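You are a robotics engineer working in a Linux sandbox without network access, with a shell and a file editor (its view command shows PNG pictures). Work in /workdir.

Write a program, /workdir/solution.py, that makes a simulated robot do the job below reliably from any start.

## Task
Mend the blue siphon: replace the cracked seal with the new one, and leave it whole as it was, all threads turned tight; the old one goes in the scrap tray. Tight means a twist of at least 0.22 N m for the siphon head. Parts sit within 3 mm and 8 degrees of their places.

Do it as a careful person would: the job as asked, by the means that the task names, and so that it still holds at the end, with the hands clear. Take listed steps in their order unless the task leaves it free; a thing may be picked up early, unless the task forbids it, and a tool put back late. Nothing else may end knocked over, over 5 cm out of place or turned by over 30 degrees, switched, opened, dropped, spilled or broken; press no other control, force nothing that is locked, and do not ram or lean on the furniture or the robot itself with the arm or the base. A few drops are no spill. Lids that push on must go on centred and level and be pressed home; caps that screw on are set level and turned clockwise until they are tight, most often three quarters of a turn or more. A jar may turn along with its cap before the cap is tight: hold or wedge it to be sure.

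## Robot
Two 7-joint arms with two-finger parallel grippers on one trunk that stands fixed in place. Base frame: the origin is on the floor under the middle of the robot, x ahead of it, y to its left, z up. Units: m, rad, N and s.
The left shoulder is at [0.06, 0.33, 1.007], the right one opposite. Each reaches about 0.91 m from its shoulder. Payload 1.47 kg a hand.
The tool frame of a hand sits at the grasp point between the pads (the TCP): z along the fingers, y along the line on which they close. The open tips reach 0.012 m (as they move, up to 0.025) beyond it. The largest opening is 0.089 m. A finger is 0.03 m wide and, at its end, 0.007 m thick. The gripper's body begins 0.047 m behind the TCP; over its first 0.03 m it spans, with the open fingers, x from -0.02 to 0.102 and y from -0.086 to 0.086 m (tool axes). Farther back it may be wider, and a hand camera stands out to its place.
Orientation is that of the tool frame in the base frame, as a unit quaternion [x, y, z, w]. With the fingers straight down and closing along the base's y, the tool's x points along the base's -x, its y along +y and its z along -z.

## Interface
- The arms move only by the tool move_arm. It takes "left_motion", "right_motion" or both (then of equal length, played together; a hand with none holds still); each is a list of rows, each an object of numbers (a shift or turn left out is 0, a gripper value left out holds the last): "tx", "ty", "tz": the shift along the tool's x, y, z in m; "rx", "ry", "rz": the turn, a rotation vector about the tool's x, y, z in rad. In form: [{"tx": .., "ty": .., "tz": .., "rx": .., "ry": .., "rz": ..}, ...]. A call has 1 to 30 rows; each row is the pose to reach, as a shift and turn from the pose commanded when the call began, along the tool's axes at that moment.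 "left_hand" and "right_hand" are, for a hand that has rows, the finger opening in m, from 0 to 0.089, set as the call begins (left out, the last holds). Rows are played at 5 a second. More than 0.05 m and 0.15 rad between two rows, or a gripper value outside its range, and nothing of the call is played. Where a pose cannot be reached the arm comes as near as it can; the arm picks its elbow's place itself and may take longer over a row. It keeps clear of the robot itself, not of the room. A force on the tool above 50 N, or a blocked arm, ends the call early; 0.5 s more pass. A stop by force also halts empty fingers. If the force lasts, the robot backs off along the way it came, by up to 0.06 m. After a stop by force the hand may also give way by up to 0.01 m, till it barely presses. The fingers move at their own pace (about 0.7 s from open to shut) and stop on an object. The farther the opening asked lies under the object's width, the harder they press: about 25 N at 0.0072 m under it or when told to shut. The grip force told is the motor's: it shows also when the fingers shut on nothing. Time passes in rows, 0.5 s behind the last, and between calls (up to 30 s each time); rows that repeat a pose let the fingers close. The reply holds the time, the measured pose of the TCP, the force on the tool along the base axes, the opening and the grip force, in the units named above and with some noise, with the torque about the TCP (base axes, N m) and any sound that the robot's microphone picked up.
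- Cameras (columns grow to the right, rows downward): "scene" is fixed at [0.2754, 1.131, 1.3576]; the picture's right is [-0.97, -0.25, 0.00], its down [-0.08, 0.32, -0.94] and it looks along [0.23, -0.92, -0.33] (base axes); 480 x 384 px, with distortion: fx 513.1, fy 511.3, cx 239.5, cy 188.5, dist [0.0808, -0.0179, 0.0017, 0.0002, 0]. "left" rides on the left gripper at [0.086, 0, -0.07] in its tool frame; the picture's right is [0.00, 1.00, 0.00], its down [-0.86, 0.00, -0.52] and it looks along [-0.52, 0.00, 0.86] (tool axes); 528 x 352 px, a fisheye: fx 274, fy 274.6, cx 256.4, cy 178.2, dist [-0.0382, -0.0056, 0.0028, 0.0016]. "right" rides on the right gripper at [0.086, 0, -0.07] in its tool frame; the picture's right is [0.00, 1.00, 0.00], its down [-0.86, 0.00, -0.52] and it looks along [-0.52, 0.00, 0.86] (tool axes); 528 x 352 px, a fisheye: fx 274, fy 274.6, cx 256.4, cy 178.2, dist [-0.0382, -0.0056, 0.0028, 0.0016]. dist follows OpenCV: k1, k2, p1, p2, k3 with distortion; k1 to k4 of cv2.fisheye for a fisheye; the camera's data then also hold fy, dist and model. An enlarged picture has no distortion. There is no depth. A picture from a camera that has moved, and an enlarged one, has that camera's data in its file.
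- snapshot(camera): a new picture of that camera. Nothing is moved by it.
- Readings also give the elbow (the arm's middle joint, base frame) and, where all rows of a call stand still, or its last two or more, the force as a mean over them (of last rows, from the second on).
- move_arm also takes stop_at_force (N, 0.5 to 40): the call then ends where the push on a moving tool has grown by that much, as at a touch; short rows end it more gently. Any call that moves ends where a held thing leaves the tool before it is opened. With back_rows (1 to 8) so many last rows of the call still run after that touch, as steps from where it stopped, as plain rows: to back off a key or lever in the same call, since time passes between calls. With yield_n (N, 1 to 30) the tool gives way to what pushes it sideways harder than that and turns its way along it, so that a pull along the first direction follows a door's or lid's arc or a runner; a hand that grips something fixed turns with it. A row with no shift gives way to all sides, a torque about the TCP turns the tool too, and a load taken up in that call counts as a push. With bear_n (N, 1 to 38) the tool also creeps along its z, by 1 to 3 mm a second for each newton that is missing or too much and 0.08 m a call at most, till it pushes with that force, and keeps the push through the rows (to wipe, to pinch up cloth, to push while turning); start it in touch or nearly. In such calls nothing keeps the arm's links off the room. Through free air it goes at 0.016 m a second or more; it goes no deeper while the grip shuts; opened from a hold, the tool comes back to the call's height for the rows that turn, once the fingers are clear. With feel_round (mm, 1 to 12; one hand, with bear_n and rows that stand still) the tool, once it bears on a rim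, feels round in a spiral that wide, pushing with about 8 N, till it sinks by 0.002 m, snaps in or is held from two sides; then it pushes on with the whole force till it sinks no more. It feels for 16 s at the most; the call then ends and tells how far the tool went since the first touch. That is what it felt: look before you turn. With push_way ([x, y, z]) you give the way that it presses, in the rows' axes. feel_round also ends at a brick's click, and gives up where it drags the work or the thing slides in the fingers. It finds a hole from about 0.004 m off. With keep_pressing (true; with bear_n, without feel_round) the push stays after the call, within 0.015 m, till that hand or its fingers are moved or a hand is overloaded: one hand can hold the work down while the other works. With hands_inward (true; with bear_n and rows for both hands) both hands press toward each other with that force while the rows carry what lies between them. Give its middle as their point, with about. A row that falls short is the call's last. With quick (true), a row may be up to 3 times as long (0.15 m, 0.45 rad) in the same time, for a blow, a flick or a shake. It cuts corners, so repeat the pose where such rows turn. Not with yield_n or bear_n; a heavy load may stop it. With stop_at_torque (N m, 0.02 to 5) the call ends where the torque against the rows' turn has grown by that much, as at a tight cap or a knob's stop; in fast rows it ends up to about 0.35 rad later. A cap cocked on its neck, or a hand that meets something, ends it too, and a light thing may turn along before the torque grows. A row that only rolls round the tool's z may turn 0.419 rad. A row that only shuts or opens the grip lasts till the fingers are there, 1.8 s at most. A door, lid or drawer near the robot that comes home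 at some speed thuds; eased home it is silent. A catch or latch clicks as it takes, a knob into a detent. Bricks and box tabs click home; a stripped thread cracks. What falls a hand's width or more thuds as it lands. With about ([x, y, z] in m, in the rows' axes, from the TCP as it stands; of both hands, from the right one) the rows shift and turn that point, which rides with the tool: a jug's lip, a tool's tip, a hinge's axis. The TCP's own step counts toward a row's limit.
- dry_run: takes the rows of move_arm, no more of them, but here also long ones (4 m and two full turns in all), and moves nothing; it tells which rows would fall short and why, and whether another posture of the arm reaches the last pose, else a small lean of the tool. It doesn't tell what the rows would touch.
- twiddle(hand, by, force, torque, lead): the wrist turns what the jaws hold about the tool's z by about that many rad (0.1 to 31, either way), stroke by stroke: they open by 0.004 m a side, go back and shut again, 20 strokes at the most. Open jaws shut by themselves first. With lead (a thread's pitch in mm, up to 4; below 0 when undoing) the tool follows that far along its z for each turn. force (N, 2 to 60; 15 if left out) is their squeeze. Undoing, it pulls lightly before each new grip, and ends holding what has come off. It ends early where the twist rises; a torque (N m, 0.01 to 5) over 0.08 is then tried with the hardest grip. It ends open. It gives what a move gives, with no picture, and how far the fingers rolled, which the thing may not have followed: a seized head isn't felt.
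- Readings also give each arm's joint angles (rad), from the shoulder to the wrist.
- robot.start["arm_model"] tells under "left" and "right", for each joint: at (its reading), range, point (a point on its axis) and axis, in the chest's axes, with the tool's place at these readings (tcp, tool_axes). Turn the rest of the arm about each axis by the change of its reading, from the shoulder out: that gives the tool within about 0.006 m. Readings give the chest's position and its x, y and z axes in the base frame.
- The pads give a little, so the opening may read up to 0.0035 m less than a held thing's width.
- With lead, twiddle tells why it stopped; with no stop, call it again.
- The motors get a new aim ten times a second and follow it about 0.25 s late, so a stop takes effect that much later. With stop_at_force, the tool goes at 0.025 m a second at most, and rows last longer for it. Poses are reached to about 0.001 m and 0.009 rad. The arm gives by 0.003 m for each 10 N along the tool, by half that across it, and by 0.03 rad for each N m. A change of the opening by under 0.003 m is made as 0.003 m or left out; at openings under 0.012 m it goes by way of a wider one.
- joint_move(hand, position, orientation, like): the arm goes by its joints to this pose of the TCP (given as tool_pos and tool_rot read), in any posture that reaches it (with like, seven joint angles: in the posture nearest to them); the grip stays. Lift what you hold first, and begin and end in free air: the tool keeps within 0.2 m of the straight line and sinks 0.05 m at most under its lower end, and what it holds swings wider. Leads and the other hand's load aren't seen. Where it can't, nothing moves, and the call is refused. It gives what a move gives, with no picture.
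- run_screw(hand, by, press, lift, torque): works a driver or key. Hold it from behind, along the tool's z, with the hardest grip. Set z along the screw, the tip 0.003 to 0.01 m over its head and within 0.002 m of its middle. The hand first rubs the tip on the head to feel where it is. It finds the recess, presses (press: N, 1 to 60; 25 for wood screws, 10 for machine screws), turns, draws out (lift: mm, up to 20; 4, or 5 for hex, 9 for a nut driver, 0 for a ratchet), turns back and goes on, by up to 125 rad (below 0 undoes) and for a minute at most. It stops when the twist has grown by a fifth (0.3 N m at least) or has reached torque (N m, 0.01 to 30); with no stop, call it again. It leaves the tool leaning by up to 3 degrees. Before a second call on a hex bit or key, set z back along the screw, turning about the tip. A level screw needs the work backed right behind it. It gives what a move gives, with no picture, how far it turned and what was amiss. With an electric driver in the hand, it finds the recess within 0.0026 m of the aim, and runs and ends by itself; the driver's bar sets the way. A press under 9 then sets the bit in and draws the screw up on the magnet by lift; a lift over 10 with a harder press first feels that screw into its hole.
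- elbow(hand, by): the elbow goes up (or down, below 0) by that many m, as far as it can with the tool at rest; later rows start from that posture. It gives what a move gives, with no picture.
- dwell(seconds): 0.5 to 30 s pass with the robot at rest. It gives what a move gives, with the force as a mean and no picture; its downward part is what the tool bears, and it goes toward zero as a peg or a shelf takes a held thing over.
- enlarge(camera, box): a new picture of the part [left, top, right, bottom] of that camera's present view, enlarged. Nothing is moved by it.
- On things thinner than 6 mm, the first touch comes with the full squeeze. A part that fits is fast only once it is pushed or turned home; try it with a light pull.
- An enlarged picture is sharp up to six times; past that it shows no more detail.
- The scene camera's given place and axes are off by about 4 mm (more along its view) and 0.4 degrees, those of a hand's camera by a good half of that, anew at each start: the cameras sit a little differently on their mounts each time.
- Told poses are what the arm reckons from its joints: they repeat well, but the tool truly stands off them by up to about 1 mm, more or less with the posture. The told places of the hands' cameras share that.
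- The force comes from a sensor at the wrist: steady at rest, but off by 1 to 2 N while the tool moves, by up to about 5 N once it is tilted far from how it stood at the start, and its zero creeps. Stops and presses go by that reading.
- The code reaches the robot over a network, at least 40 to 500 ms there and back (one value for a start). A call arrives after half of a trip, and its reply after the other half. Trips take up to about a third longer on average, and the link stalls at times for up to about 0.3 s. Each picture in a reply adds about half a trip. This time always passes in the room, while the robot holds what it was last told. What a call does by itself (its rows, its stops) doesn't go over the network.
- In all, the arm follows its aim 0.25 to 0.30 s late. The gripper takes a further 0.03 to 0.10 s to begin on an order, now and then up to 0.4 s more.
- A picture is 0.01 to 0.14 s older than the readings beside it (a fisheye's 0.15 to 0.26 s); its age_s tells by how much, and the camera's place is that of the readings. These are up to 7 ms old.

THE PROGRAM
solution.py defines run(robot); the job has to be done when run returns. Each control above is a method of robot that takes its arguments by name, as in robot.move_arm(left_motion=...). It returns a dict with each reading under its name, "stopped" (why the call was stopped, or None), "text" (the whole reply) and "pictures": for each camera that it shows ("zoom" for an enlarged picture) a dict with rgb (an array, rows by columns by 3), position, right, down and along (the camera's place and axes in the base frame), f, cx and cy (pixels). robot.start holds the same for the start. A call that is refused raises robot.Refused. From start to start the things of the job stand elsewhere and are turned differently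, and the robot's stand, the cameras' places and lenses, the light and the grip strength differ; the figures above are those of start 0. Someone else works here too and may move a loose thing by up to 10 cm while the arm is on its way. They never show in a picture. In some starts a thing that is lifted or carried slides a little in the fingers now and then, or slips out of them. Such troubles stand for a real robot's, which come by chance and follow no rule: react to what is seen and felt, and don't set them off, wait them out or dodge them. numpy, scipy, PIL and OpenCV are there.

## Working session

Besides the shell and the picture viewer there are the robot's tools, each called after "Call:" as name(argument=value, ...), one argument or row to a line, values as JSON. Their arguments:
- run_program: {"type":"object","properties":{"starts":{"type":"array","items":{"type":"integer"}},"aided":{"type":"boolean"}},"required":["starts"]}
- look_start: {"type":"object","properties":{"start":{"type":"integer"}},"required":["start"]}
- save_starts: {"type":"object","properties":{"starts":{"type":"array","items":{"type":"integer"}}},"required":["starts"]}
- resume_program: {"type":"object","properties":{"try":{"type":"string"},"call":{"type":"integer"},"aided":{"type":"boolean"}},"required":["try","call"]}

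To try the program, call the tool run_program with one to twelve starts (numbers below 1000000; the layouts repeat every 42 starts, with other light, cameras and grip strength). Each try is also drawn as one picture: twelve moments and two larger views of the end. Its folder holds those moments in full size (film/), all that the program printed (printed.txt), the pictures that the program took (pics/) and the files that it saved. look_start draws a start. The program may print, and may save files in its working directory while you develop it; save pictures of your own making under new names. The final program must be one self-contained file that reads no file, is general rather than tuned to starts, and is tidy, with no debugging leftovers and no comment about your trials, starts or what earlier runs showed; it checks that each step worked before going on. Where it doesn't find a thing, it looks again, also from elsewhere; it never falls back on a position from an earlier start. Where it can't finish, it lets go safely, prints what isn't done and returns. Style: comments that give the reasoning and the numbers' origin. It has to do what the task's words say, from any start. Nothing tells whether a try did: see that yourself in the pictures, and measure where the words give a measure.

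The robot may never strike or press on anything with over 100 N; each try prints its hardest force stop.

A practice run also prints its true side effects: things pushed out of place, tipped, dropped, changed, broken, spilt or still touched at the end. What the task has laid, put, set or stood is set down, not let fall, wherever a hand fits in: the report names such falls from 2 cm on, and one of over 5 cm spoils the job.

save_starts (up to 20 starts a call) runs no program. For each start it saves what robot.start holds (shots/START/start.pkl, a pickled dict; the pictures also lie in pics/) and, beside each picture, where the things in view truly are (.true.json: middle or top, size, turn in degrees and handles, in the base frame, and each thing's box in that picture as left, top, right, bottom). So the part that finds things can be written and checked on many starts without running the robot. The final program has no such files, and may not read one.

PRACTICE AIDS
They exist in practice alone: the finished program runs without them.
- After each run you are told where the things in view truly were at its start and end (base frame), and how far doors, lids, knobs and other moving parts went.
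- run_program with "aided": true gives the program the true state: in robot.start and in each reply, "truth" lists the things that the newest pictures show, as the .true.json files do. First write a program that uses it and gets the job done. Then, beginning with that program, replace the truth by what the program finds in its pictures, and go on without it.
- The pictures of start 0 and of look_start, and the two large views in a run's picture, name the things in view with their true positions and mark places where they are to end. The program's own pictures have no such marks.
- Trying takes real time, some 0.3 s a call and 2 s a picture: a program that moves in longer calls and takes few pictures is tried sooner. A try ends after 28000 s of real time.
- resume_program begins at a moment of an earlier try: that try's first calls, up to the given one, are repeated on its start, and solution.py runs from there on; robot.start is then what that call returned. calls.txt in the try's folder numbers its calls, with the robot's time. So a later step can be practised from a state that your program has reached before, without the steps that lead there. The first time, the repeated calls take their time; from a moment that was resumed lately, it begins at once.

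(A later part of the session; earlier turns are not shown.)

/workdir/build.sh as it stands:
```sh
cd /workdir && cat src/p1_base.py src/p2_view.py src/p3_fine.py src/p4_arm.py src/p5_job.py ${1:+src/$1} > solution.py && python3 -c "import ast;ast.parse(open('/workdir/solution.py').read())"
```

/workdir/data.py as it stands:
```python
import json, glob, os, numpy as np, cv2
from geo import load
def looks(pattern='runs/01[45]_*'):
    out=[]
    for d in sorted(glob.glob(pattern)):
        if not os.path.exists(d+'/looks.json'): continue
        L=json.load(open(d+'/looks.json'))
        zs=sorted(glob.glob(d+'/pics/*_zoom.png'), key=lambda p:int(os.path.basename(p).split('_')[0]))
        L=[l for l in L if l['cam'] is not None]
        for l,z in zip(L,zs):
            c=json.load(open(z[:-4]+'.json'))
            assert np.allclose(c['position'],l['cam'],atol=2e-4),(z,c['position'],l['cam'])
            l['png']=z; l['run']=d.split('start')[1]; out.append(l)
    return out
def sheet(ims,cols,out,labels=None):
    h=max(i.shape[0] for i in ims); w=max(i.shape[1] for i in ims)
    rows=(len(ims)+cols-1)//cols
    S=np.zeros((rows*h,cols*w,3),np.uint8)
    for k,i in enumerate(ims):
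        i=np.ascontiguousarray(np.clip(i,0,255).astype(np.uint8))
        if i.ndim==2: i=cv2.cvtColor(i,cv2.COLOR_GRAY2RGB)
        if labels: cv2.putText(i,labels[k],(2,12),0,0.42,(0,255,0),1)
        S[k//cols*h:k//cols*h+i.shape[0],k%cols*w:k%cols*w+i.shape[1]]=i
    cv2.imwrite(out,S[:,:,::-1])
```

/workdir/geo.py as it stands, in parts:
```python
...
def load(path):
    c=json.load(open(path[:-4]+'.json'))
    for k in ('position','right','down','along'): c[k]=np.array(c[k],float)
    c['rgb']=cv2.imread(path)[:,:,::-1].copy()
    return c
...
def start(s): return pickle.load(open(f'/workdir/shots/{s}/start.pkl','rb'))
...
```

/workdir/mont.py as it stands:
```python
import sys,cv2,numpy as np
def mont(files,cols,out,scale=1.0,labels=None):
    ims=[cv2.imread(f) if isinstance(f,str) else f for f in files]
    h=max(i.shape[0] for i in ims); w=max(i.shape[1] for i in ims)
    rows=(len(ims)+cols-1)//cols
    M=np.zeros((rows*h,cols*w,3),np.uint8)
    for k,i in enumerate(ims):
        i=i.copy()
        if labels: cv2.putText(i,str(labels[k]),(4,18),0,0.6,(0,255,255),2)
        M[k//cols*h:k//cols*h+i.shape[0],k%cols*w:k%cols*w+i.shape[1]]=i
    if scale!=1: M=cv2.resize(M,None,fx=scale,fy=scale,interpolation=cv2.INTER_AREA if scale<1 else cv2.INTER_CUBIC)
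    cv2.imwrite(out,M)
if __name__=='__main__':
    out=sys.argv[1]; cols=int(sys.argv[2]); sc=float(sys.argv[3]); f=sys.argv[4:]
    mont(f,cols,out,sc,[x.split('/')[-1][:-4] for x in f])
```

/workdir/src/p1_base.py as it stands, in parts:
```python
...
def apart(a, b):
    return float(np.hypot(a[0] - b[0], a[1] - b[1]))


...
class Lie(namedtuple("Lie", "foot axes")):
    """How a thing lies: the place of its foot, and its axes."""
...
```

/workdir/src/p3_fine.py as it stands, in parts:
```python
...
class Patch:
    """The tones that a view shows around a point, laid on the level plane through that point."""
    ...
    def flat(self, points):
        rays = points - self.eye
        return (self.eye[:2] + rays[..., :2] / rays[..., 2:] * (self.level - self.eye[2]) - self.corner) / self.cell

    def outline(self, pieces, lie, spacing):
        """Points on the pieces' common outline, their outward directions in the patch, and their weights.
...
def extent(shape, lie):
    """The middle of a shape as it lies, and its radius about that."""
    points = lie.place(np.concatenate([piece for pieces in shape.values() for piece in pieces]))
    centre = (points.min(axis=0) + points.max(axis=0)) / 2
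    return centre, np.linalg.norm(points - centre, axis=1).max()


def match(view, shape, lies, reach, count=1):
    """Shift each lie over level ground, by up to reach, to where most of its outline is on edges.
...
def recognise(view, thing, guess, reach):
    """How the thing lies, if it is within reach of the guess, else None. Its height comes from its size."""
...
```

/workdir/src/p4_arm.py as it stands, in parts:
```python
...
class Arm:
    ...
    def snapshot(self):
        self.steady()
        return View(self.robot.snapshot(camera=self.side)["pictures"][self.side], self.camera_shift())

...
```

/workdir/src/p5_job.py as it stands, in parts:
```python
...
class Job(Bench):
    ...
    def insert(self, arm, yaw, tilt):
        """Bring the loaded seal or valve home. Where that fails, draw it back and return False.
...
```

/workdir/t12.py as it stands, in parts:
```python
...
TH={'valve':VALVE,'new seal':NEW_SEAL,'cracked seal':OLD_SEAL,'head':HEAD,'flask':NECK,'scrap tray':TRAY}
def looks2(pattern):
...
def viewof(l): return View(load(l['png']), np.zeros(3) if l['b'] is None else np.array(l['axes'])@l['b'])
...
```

```bash
cd /workdir; cat > src/x_feel.py <<'EOF'

def run(robot):
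    print({k:v for k,v in robot.start.items() if k in('heard','time','left_grip_width')})
    r=robot.snapshot(camera="scene")
    print([(t['name'],t['centre'],t.get('tilt')) for t in r.get('truth',[]) if 'new seal' in t['name']])
EOF
sh build.sh x_feel.py; python3 mont.py /tmp/a.png 2 0.8 runs/035_start46/pics/*_zoom.png; ls runs/035_start46/pics
```

```text
225_zoom.json
225_zoom.png
227_zoom.json
227_zoom.png
```

Call:
resume_program(
  try="034_start46",
  call=189,
  aided=true,
)

```text
start 46: the program ran to its end; ended at 317 s after 1 calls; force stops 0; side effects: ss seal on the floor; picture: runs/036_start46/film.png
truly, at the start (base frame, m): siphon flask middle [0.514, 0.133, 0.829], turned -105.0 degrees; new seal middle [0.448, -0.107, 0.753], turned -103.0 degrees; siphon head middle [0.514, 0.133, 0.938], turned -105.0 degrees; scrap top [0.64, 0.155, 0.744], turned -90.0 degrees; spares dish middle [0.448, -0.107, 0.746], turned -103.0 degrees
truly, at the end (base frame, m): siphon flask middle [0.514, 0.133, 0.829], turned -104.0 degrees; new seal middle [0.448, 0.705, 0.219], turned -85.0 degrees; brass valve middle [0.424, 0.031, 0.752], turned -80.0 degrees; siphon head middle [0.576, -0.008, 0.775], turned -102.0 degrees; cracked seal middle [0.64, 0.155, 0.753], turned -147.0 degrees; scrap top [0.641, 0.154, 0.744], turned -90.0 degrees; scrap tray middle [0.641, 0.154, 0.754], turned -90.0 degrees; spares dish middle [0.447, -0.107, 0.746], turned -103.0 degrees; siphon leaflet middle [0.838, 0.004, 0.873], turned -91.0 degrees; firebrick middle [0.428, -0.433, 0.751], turned 0.0 degrees; grate bar middle [0.434, -0.28, 0.757], turned 0.0 degrees; firebrick middle [0.428, -0.519, 0.751], turned 0.0 degrees; grate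 bar middle [0.47, -0.28, 0.757], turned 0.0 degrees
{'time': 317.0, 'left_grip_width': 0.042, 'heard': 'thud'}
[('new seal', [0.471, 0.666, 0.13], 99)]
```

View /tmp/a.png

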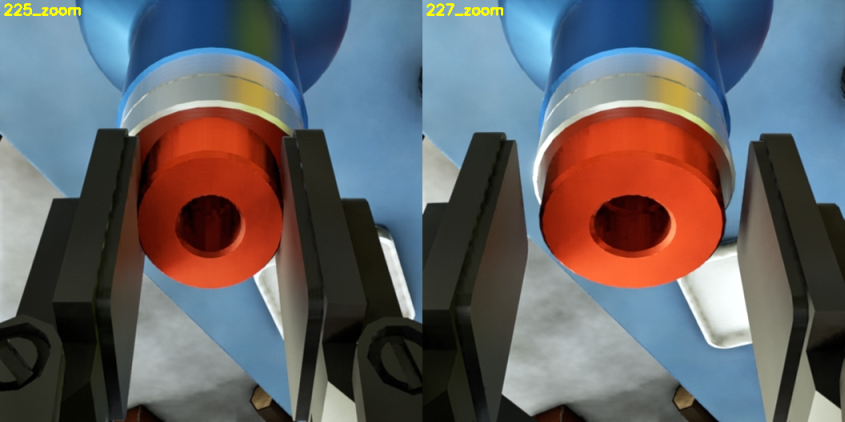

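```bash
cd /workdir; cat > src/x_feel.py <<'EOF'

def run(robot):
    def show(tag,r): print(tag, r['time'], r['left_grip_width'], r['left_gripper_force'], r['left_tool_pos'][2], r.get('heard'), (r['stopped'] or '')[:60])
    still=[dict(tx=0.0)]*4
    show('close',robot.move_arm(left_motion=still,left_hand=0.046))
    show('up',robot.move_arm(left_motion=[dict(tz=-0.0024*i) for i in range(1,6)]))
    show('up',robot.move_arm(left_motion=[dict(tz=-0.00825*i) for i in range(1,5)]))
    show('up',robot.move_arm(left_motion=[dict(tz=-0.022*i) for i in range(1,9)]))
    r=robot.snapshot(camera="left")
    print([(t['name'],t['centre'],t.get('tilt')) for t in r.get('truth',[]) if 'head' in t['name']])
EOF
sh build.sh x_feel.py
```

```text
(no output)
```

Call:
resume_program(
  try="034_start42",
  call=233,
  aided=true,
)

```text
start 42: the program ran to its end; ended at 420 s after 5 calls; force stops 0; side effects: none; picture: runs/037_start42/film.png
truly, at the start (base frame, m): siphon flask middle [0.612, 0.015, 0.829], turned -98.0 degrees; new seal middle [0.502, -0.105, 0.753], turned -85.0 degrees; siphon head middle [0.612, 0.015, 0.938], turned -98.0 degrees; scrap top [0.69, 0.155, 0.744], turned -90.0 degrees; grate bar middle [0.484, -0.28, 0.757], turned 0.0 degrees; spares dish middle [0.502, -0.105, 0.746], turned -85.0 degrees; grate bar middle [0.52, -0.28, 0.757], turned 0.0 degrees
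truly, at the end (base frame, m): siphon flask middle [0.613, 0.015, 0.829], turned -98.0 degrees; new seal middle [0.614, 0.015, 0.92], turned -95.0 degrees; brass valve middle [0.614, 0.015, 0.936], turned -128.0 degrees; siphon head middle [0.497, 0.102, 0.775], turned -61.0 degrees; cracked seal middle [0.69, 0.156, 0.753], turned -92.0 degrees; scrap top [0.69, 0.155, 0.744], turned -90.0 degrees; scrap tray middle [0.69, 0.155, 0.754], turned -90.0 degrees; spares dish middle [0.502, -0.105, 0.746], turned -85.0 degrees; firebrick middle [0.478, -0.433, 0.751], turned 0.0 degrees; grate bar middle [0.484, -0.28, 0.757], turned 0.0 degrees; firebrick middle [0.478, -0.519, 0.751], turned 0.0 degrees
close 414.6 0.0488 16.4 0.7828 None 
up 416.3 0.0488 16.7 0.7941 None 
up 417.7 0.0447 0.1 0.8272 None stopped in row 4 (left hand): the held thing left the tool; 
up 420.1 0.0447 0.0 1.0032 None 
[('siphon head', [0.497, 0.102, 0.775], 0)]
```

```bash
cd /workdir; cat > src/x_feel.py <<'EOF'

def run(robot):
    still=[dict(tx=0.0)]*4
    robot.dwell(seconds=0.5)
    for ask,n in ((0.030,60),(0.022,60)):
        W=[]
        for i in range(n):
            r=robot.move_arm(left_motion=still,left_hand=0.047)
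            if r.get('heard'): print('heard at open',ask,i); break
            r=robot.move_arm(left_motion=still,left_hand=ask)
            W.append((r['left_grip_width'],r['left_gripper_force']))
            if r.get('heard'): print('heard at close',ask,i); break
        W=np.array(W); print(ask,len(W),W.min(0),np.median(W,0),W.max(0),W[-1])
EOF
sh build.sh x_feel.py
```

```text
(no output)
```

Call:
resume_program(
  try="034_start46",
  call=188,
)

```text
start 46: the program ran to its end; ended at 741 s after 241 calls; force stops 0; side effects: ss seal is still touched; picture: runs/038_start46/film.png
truly, at the start (base frame, m): siphon flask middle [0.514, 0.133, 0.829], turned -105.0 degrees; new seal middle [0.448, -0.107, 0.753], turned -103.0 degrees; siphon head middle [0.514, 0.133, 0.938], turned -105.0 degrees; scrap top [0.64, 0.155, 0.744], turned -90.0 degrees; spares dish middle [0.448, -0.107, 0.746], turned -103.0 degrees
truly, at the end (base frame, m): siphon flask middle [0.515, 0.132, 0.829], turned -104.0 degrees; new seal middle [0.514, 0.133, 0.92], turned -154.0 degrees; brass valve middle [0.424, 0.031, 0.752], turned -80.0 degrees; siphon head middle [0.576, -0.008, 0.775], turned -102.0 degrees; cracked seal middle [0.64, 0.155, 0.753], turned -146.0 degrees; scrap top [0.64, 0.155, 0.744], turned -90.0 degrees; scrap tray middle [0.64, 0.155, 0.754], turned -90.0 degrees; spares dish middle [0.447, -0.107, 0.746], turned -103.0 degrees; siphon leaflet middle [0.838, 0.004, 0.873], turned -91.0 degrees; firebrick middle [0.428, -0.433, 0.751], turned 0.0 degrees; grate bar middle [0.434, -0.28, 0.757], turned 0.0 degrees; firebrick middle [0.428, -0.519, 0.751], turned 0.0 degrees; grate bar middle [0.47, -0.28, 0.757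], turned 0.0 degrees
0.03 60 [0.0305 0.    ] [0.0308 3.7   ] [0.0325 6.5   ] [0.0308 3.2   ]
0.022 60 [ 0.0263 15.8   ] [ 0.0269 16.8   ] [ 0.0272 18.3   ] [ 0.0269 18.    ]
```

```bash
cd /workdir; cat > t17.py <<'EOF'
import re,sys,glob,numpy as np
np.set_printoptions(precision=2,suppress=True,linewidth=200)
def rows(f):
    for l in open(f):
        m=re.match(r'(\d+) t([\d.]+) (\w) n\d+ (\[.*?\]) yaw (\S+) tilt (\S+).* q(\[.*?\]) el(\[.*?\])',l)
        yield int(m[1]),m[3],np.array(eval(m[4])),float(m[5]),float(m[6]),np.array(eval(m[7])),np.array(eval(m[8]))
if __name__=='__main__':
  for f in sorted(glob.glob(sys.argv[1]+'/moves.txt')):
    R=list(rows(f))
    for h in 'lr':
        Q=np.array([r[5] for r in R if r[1]==h and r[4]>-60]);E=np.array([r[6] for r in R if r[1]==h and r[4]>-60])
        if len(Q)>20: print(f.split('/')[1],h,'min',Q.min(0)[:6],'max',Q.max(0)[:6],'elz %.2f'%E[:,2].min())
EOF
python3 t17.py 'runs/034*'; python3 - <<'EOF'
import sys; sys.path.insert(0,'/workdir')
from t17 import *
import pickle
st=pickle.load(open('/workdir/shots/900042/start.pkl','rb'))
for s in('left','right'):
    m=st['arm_model'][s]; print(s,[ (j['range']) for j in m['joints']] if 'joints' in m else m)
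last=None
for r in rows('/workdir/runs/034_start44/moves.txt'):
    if r[1]=='l' and (last is None or abs(r[5][0]-last)>.15): print(r[0],r[2],r[3],r[5],r[6]); last=r[5][0]
EOF
```

```text
034_start37 r min [ 0.29 -0.95 -1.57  0.68 -0.46  0.63] max [ 1.48  1.15 -0.17  2.3   1.04  1.91] elz 1.09
034_start42 l min [ 0.6  -0.48 -2.66  0.64 -0.15  0.86] max [ 2.29  1.13 -0.32  2.19  1.1   1.84] elz 1.10
034_start43 l min [-0.69 -0.71 -0.48  0.66 -0.16  0.79] max [1.13 1.08 0.51 2.15 0.3  1.75] elz 1.10
034_start44 l min [ 1.14 -1.42 -2.28  1.19 -1.43  0.77] max [ 3.06  0.76 -0.58  2.11  0.66  2.03] elz 1.05
034_start45 l min [-0.69 -0.72 -0.03  0.67 -0.73  1.09] max [0.19 1.15 1.58 2.1  0.15 1.74] elz 1.09
034_start45 r min [ 0.68 -0.89 -1.34  1.   -0.42  0.59] max [ 1.67  1.01 -0.08  2.43  0.72  1.87] elz 1.12
034_start46 l min [ 1.   -0.69 -2.83  1.14 -0.28  0.8 ] max [ 2.3   1.06 -0.44  2.19  1.1   1.8 ] elz 1.13
034_start47 l min [ 0.11 -0.7  -2.66  0.63 -0.41  1.09] max [ 1.9   1.32 -0.21  2.1   1.19  1.85] elz 1.06
034_start47 r min [-0.52 -0.69 -0.07  0.95 -0.86  0.96] max [0.45 0.95 1.06 2.1  0.09 1.73] elz 1.14
034_start48 r min [ 0.09 -0.75 -1.29  0.42 -0.28  0.56] max [1.75 1.14 0.12 2.31 0.36 1.78] elz 1.08
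034_start49 r min [-1.07 -0.73 -0.86  0.94 -0.39 -0.1 ] max [1.49 1.19 1.14 2.69 0.16 1.75] elz 1.09
034_start50 l min [ 0.07 -0.7  -1.6   0.62 -0.12  0.75] max [ 1.86  1.19 -0.06  2.21  0.94  1.76] elz 1.08
034_start51 l min [-0.79 -0.73 -0.29  0.99 -0.09  0.61] max [0.98 0.84 0.49 2.22 0.2  1.76] elz 1.16
034_start52 l min [ 0.67 -1.14 -2.84  0.69 -0.88  0.58] max [ 2.68  1.13 -0.24  2.39  0.73  1.82] elz 1.09
left {'at': [1.34163, -0.81071, -0.49515, 1.99247, -0.36949, 1.87518, -2.27155], 'range': [[-3.05433, 3.05433], [-2.02458, 2.05949], [-3.05433, 3.05433], [-0.05236, 3.15905], [-3.05433, 3.05433], [-1.65806, 3.10669], [-3.05433, 3.05433]], 'point': [[0.06, 0.33, 0.0], [0.06, 0.33, 0.0], [0.0118, 0.5368, 0.2019], [0.0433, 0.5115, 0.2354], [0.2614, 0.2964, 0.407], [0.2614, 0.2964, 0.407], [0.3105, 0.2383, 0.31]], 'axis': [[0.0, 0.0, -1.0], [0.9739, 0.2271, 0.0], [0.1646, -0.7058, -0.689], [0.7826, 0.5187, -0.3444], [-0.6152, 0.7291, -0.2998], [0.7642, 0.6449, 0.0002], [-0.0003, 0.0, 1.0]], 'slides': [False, False, False, False, False, False, False], 'tcp': [0.3105, 0.2383, 0.1602], 'tool_axes': [[-1.0, -0.0001, -0.0003], [-0.0001, 1.0, 0.0], [0.0003, 0.0, -1.0]]}
right {'at': [0.63286, -0.24155, 0.18029, 1.72281, 0.04346, 1.65614, -2.33001], 'range': [[-3.05433, 3.05433], [-2.02458, 2.05949], [-3.05433, 3.05433], [-0.05236, 3.15905], [-3.05433, 3.05433], [-1.65806, 3.10669], [-3.05433, 3.05433]], 'point': [[0.06, -0.33, 0.0], [0.06, -0.33, 0.0], [0.0035, -0.3714, 0.2845], [0.0384, -0.3342, 0.2968], [0.2663, -0.0891, 0.4033], [0.2663, -0.0891, 0.4033], [0.3186, -0.034, 0.3063]], 'axis': [[0.0, 0.0, 1.0], [-0.5914, 0.8064, 0.0], [-0.1929, -0.1414, 0.971], [-0.7222, 0.6903, -0.0429], [0.6858, 0.7228, 0.0855], [-0.7255, 0.6883, 0.0003], [-0.0001, 0.0004, -1.0]], 'slides':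 [False, False, False, False, False, False, False], 'tcp': [0.3186, -0.0339, 0.1565], 'tool_axes': [[-1.0, -0.0001, 0.0001], [-0.0001, 1.0, 0.0004], [-0.0001, 0.0004, -1.0]]}
3 [0.37 0.28 1.11] -0.1 [ 1.33 -0.82 -0.69  2.08 -0.49  1.73 -2.4 ] [0.05 0.52 1.24]
4 [0.55 0.19 1.02] -0.1 [ 2.27 -0.41 -1.77  1.72 -0.41  1.36 -2.57] [0.18 0.4  1.27]
7 [0.5  0.19 1.02] 94.2 [ 2.06  0.27 -1.87  1.95  0.27  1.28 -1.4 ] [0.07 0.25 1.29]
12 [0.55 0.19 1.02] -0.2 [ 2.26 -0.43 -1.75  1.72 -0.43  1.36 -2.55] [0.18 0.4  1.27]
29 [0.5  0.19 1.01] -0.1 [ 1.82 -0.35 -1.35  1.98 -0.36  1.26 -2.54] [0.13 0.4  1.29]
30 [0.5  0.19 1.  ] 127.7 [ 1.41 -0.09 -1.06  1.98 -0.08  1.21 -0.53] [0.1  0.34 1.3 ]
35 [0.5  0.19 0.95] -29.7 [ 1.18 -0.   -0.87  2.1  -0.    1.04  2.94] [0.11 0.31 1.3 ]
42 [0.5  0.19 1.01] 149.6 [ 1.52 -0.13 -1.16  1.98 -0.13  1.22 -0.12] [0.11 0.35 1.3 ]
47 [0.5  0.19 0.95] -29.5 [ 1.3  -0.02 -0.99  2.1  -0.01  1.04  2.95] [0.11 0.32 1.3 ]
53 [0.5  0.19 1.01] -123.9 [ 1.54 -0.14 -1.17  1.98 -0.13  1.22  1.4 ] [0.11 0.35 1.3 ]
54 [0.5  0.19 1.01] 150.0 [ 1.84 -0.36 -1.36  1.96 -0.37  1.28  0.08] [0.14 0.41 1.28]
58 [0.5  0.19 0.95] -115.6 [ 1.69 -0.04 -1.37  2.1  -0.03  1.05  1.46] [0.11 0.32 1.3 ]
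59 [0.5  0.19 0.95] -29.8 [ 1.51 -0.02 -1.19  2.1  -0.02  1.05  2.95] [0.11 0.32 1.3 ]
65 [0.5  0.19 1.01] -123.9 [ 1.89 -0.44 -1.37  1.95 -0.45  1.32  1.64] [0.15 0.42 1.28]
66 [0.5  0.19 1.01] 149.7 [ 2.04 -0.8  -1.3   1.92 -0.77  1.51  0.38] [0.2  0.49 1.22]
71 [0.5  0.19 0.95] -29.8 [ 1.74 -0.07 -1.4   2.1  -0.07  1.05  2.99] [0.11 0.33 1.3 ]
73 [0.5  0.19 1.01] -29.9 [ 1.58 -0.16 -1.2   1.97 -0.16  1.23  3.06] [0.11 0.36 1.3 ]
77 [0.5  0.19 1.01] -123.8 [ 1.89 -0.43 -1.37  1.95 -0.44  1.31  1.64] [0.14 0.42 1.28]
78 [0.5  0.19 1.01] 150.3 [ 2.04 -0.79 -1.31  1.91 -0.76  1.51  0.38] [0.2  0.48 1.22]
83 [0.5  0.19 0.95] -29.7 [ 1.72 -0.06 -1.39  2.09 -0.06  1.06  2.98] [0.11 0.33 1.3 ]
89 [0.5  0.19 1.01] -123.8 [ 1.89 -0.45 -1.36  1.94 -0.46  1.33  1.66] [0.15 0.43 1.27]
90 [0.5  0.19 1.01] 150.5 [ 2.05 -0.81 -1.3   1.91 -0.77  1.52  0.39] [0.2  0.49 1.22]
95 [0.5  0.19 0.95] -29.9 [ 1.76 -0.09 -1.42  2.09 -0.1   1.06  3.  ] [0.11 0.34 1.3 ]
96 [0.5  0.19 0.96] -30.1 [ 1.59 -0.06 -1.26  2.09 -0.06  1.07  2.98] [0.11 0.33 1.3 ]
107 [0.48 0.05 0.81] -144.0 [ 1.42  0.52 -0.88  2.06  0.56  0.81  0.83] [0.13 0.16 1.24]
112 [0.44 0.02 0.86] -143.9 [ 1.61  0.35 -0.97  2.11  0.39  0.86  1.05] [0.1  0.2  1.27]
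122 [0.5  0.19 0.98] -147.7 [ 1.78 -0.2  -1.39  2.04 -0.22  1.15  1.05] [0.12 0.37 1.3 ]
127 [0.6  0.09 1.  ] -144.3 [ 2.85 -0.65 -2.09  1.36 -0.57  1.44  1.37] [0.26 0.34 1.22]
139 [0.47 0.15 0.99] -128.0 [ 1.81 -0.37 -1.24  2.06 -0.37  1.22  1.63] [0.13 0.41 1.29]
150 [0.67 0.17 0.99] -127.7 [ 2.79 -0.78 -2.1   1.19 -0.65  1.5   1.49] [0.29 0.37 1.2 ]
168 [ 0.57 -0.06  0.83] -134.2 [ 3.06 -1.42 -1.58  1.29 -1.43  1.6   2.01] [0.35 0.3  1.05]
170 [0.31 0.4  1.15] -55.1 [ 1.14 -1.06 -0.58  2.03 -0.56  2.03  2.75] [-0.01  0.56  1.19]
```

```bash
cd /workdir; cat t12.py; grep -h "tap\|short" runs/034*/log.txt | grep -v "left hand\|right hand" | awk '{printf "%s; ", $0}' | tr -s ' ' | cut -c1-2500
```

```text
from data import *
import solution as S, sys
from solution import *
np.set_printoptions(precision=2,suppress=True,linewidth=200)
TH={'valve':VALVE,'new seal':NEW_SEAL,'cracked seal':OLD_SEAL,'head':HEAD,'flask':NECK,'scrap tray':TRAY}
def looks2(pattern):
    out=[]
    for d in sorted(glob.glob(pattern)):
        if not os.path.exists(d+'/looks.json'): continue
        zs=[(p,json.load(open(p[:-4]+'.json'))['position']) for p in sorted(glob.glob(d+'/pics/*_zoom.png'), key=lambda p:int(os.path.basename(p).split('_')[0]))]
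        i=0
        for l in json.load(open(d+'/looks.json')):
            j=i
            while j<len(zs) and not np.allclose(zs[j][1],l['cam'],atol=1.5e-4): j+=1
            if j==len(zs): continue
            l['png']=zs[j][0]; i=j+1; l['run']=os.path.basename(d); out.append(l)
    return out
def viewof(l): return View(load(l['png']), np.zeros(3) if l['b'] is None else np.array(l['axes'])@l['b'])
def draw(v,shape,lie,size=400):
    im=cv2.resize(v.rgb,None,fx=2,fy=2,interpolation=cv2.INTER_CUBIC).copy()
    c,s=extent(shape,lie); P=Patch(v,shape,c,0.01,0.001)
    for t,pcs in shape.items():
        pts,_,_=P.outline(pcs,lie,0.002)
        for u in v.project(pts): cv2.circle(im,tuple(np.rint((u+.5)*2-.5).astype(int)),2,(0,255,0),-1)
    u=v.project(c)*2; r=np.linalg.norm(v.project(c+[s*1.4,0,0])*2-u)
    M=np.array([[size/2/r,0,size/2-u[0]*size/2/r],[0,size/2/r,size/2-u[1]*size/2/r]])
    return cv2.warpAffine(im,M,(size,size),flags=cv2.INTER_AREA)
if __name__=='__main__':
    ims=[];lab=[]
    for l in looks2(sys.argv[1]):
        if l['kind']!=sys.argv[2]: continue
        v=viewof(l); th=TH[l['kind']]; g=Lie(np.array(l['guess']),np.array(l['gaxes']))
        lie=recognise(v,th,g,.025)
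        if lie is None: ims.append(cv2.resize(v.rgb,(400,400))); lab.append('none'); continue
        ims.append(draw(v,(th.face if lie.upright else None) or th.shape,lie)); lab.append(f"{l['run']} {l['call']}")
    sheet(ims[:12],4,'/tmp/a.png',lab)
190 tap [0.4 0.2] 0.36; 215 tap [0. 0.4] 0.09; 256 short 6.05 [ 0.1 -0.1]; 257 short 0.35 [-1.2 -0.7]; 257 short 0.35 [-1.2 -0.7]; 190 tap [0.1 0.3] 0.20; 218 tap [ 0.2 -0.5] 0.40; 188 tap [ 0.1 -0.1] -0.21; 213 tap [-0.2 0. ] 4.90; 215 tap [0.9 0.1] 5.40; 217 tap [ 0.4 -1.1] 5.80; 219 tap [-0.8 1.1] -0.10; 256 short -0.15 [-0.4 0.4]; 256 short -0.15 [-0.4 0.4]; 256 short -0.15 [-0.4 0.4]; <run_path>.Unfinished: the left arm was stopped on its way: the arm fell short; 213 tap [ 0.3 -0.2] -0.01; 239 tap [ 0.4 -0.1] -0.02; 277 short 6.15 [0.5 0. ]; 278 short -0.05 [2.1 1.7]; 278 short -0.05 [2.1 1.7]; 188 tap [0.5 0.1] -0.23; 213 tap [0.5 0.2] -11.01; 244 tap [0.2 0.1] -10.30; 275 tap [-0.1 0.3] -10.92; 306 tap [ 0.6 -0.6] -11.04; 337 tap [-0.2 0.3] -10.71; 368 tap [-0.5 0.1] -10.61; 399 tap [0.2 0.2] -10.50; 430 tap [ 0.2 -0.5] -10.91; 461 tap [-0.1 0.1] -11.01; 492 tap [-0.1 -0.1] -10.32; 201 tap [0.5 0. ] 0.08; 227 tap [ 0.4 -0.1] 0.10; 264 short 6.85 [ 0.5 -0.2]; 265 short 0.55 [2.7 0.6]; 265 short 0.55 [2.7 0.6]; 186 tap [ 0.3 -0.2] -0.00; 235 tap [0.1 0. ] 5.28; 237 tap [-1. 0.1] 0.18; 274 short 6.05 [0.5 0.6]; 275 short 0.25 [1.2 0. ]; 275 short 0.25 [1.2 0. ]; 188 tap [ 0.6 -0.7] 8.78; 190 tap [-0.7 0.9] 9.28; 192 tap [-0.3 -0.5] 8.98; 194 tap [1.2 0.5] 2.08; 266 tap [0.1 0.3] -0.10; 303 short 7.85 [0.5 0.3]; 304 short 0.05 [ 2.1 -1. ]; 304 short 0.05 [ 2.1 -1. ]; 189 tap [0.5 0.2] 0.28; 216 tap [ 0.5 -0. ] -0.01; 253 short 0.45 [0.3 0.5]; 253 short 0.45 [0.3 0.5]; 253 short 0.45 [0.3 0.5]; 191 tap [-0.1 -0.4] 0.00; 217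 tap [ 0.1 -0. ] -0.01; 256 short 5.95 [0. 0.]; 257 short 0.15 [0.3 0.8]; 257 short 0.15 [0.3 0.8]; 186 tap [-0.2 -0. ] 0.00; 211 tap [ 0.3 -0.2] 0.09; 
```

```bash
cd /workdir; sh build.sh; cat > t18.py <<'EOF'
from t12 import *
import collections
R=collections.defaultdict(list)
for l in looks2('runs/034*')+looks2('runs/027*'):
    th=TH[l['kind']]; v=viewof(l); g=Lie(np.array(l['guess']),np.array(l['gaxes']))
    lie=recognise(v,th,g,.025)
    if lie is None: continue
    t=l['truth']; true=t is None or apart(t['centre'],lie.foot)<.03
    shape=(th.face if lie.upright else None) or th.shape
    c,s=extent(shape,lie); P=Patch(v,shape,c,1.3*s+.012,.0004)
    for tone,pcs in shape.items():
        pts,n,w=P.outline(pcs,lie,.001); px=(P.flat(pts)-n*.0012/.0004).astype(np.float32)[:,None]
        val=cv2.remap(P.images[tone],px[...,0],px[...,1],1)[:,0]
        R[l['kind'],tone,true].append(np.nanpercentile(val[w>.5],[15,50,85]))
for k,v in sorted(R.items()):
    v=np.array(v); print(k,len(v),'p15: min %.2f med %.2f | p50: min %.2f med %.2f max %.2f | p85 max %.2f'%(v[:,0].min(),np.median(v[:,0]),v[:,1].min(),np.median(v[:,1]),v[:,1].max(),v[:,2].max()))
EOF
time python3 t18.py
```

```text
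('cracked seal', 'dark', True) 34 p15: min 2.19 med 2.75 | p50: min 2.28 med 2.87 max 4.50 | p85 max 4.73
('flask', 'dark', True) 16 p15: min 1.83 med 3.38 | p50: min 2.97 med 3.47 max 5.15 | p85 max 5.30
('head', 'grey', True) 126 p15: min -0.80 med -0.05 | p50: min -0.59 med 0.15 max 0.57 | p85 max 2.32
('head', 'red', True) 126 p15: min 0.57 med 1.41 | p50: min 1.05 med 1.71 max 2.56 | p85 max 2.68
('new seal', 'red', False) 11 p15: min -0.10 med -0.09 | p50: min -0.08 med -0.08 max -0.08 | p85 max -0.05
('new seal', 'red', True) 45 p15: min 1.14 med 1.72 | p50: min 1.19 med 1.76 max 2.28 | p85 max 2.34
('scrap tray', 'yellow', True) 31 p15: min 0.28 med 0.61 | p50: min 1.37 med 1.60 max 1.75 | p85 max 2.03
('valve', 'yellow', True) 116 p15: min 1.02 med 1.43 | p50: min 1.50 med 1.69 max 1.85 | p85 max 2.03
real	1m28.887s
user	1m22.617s
sys	0m5.931s
```

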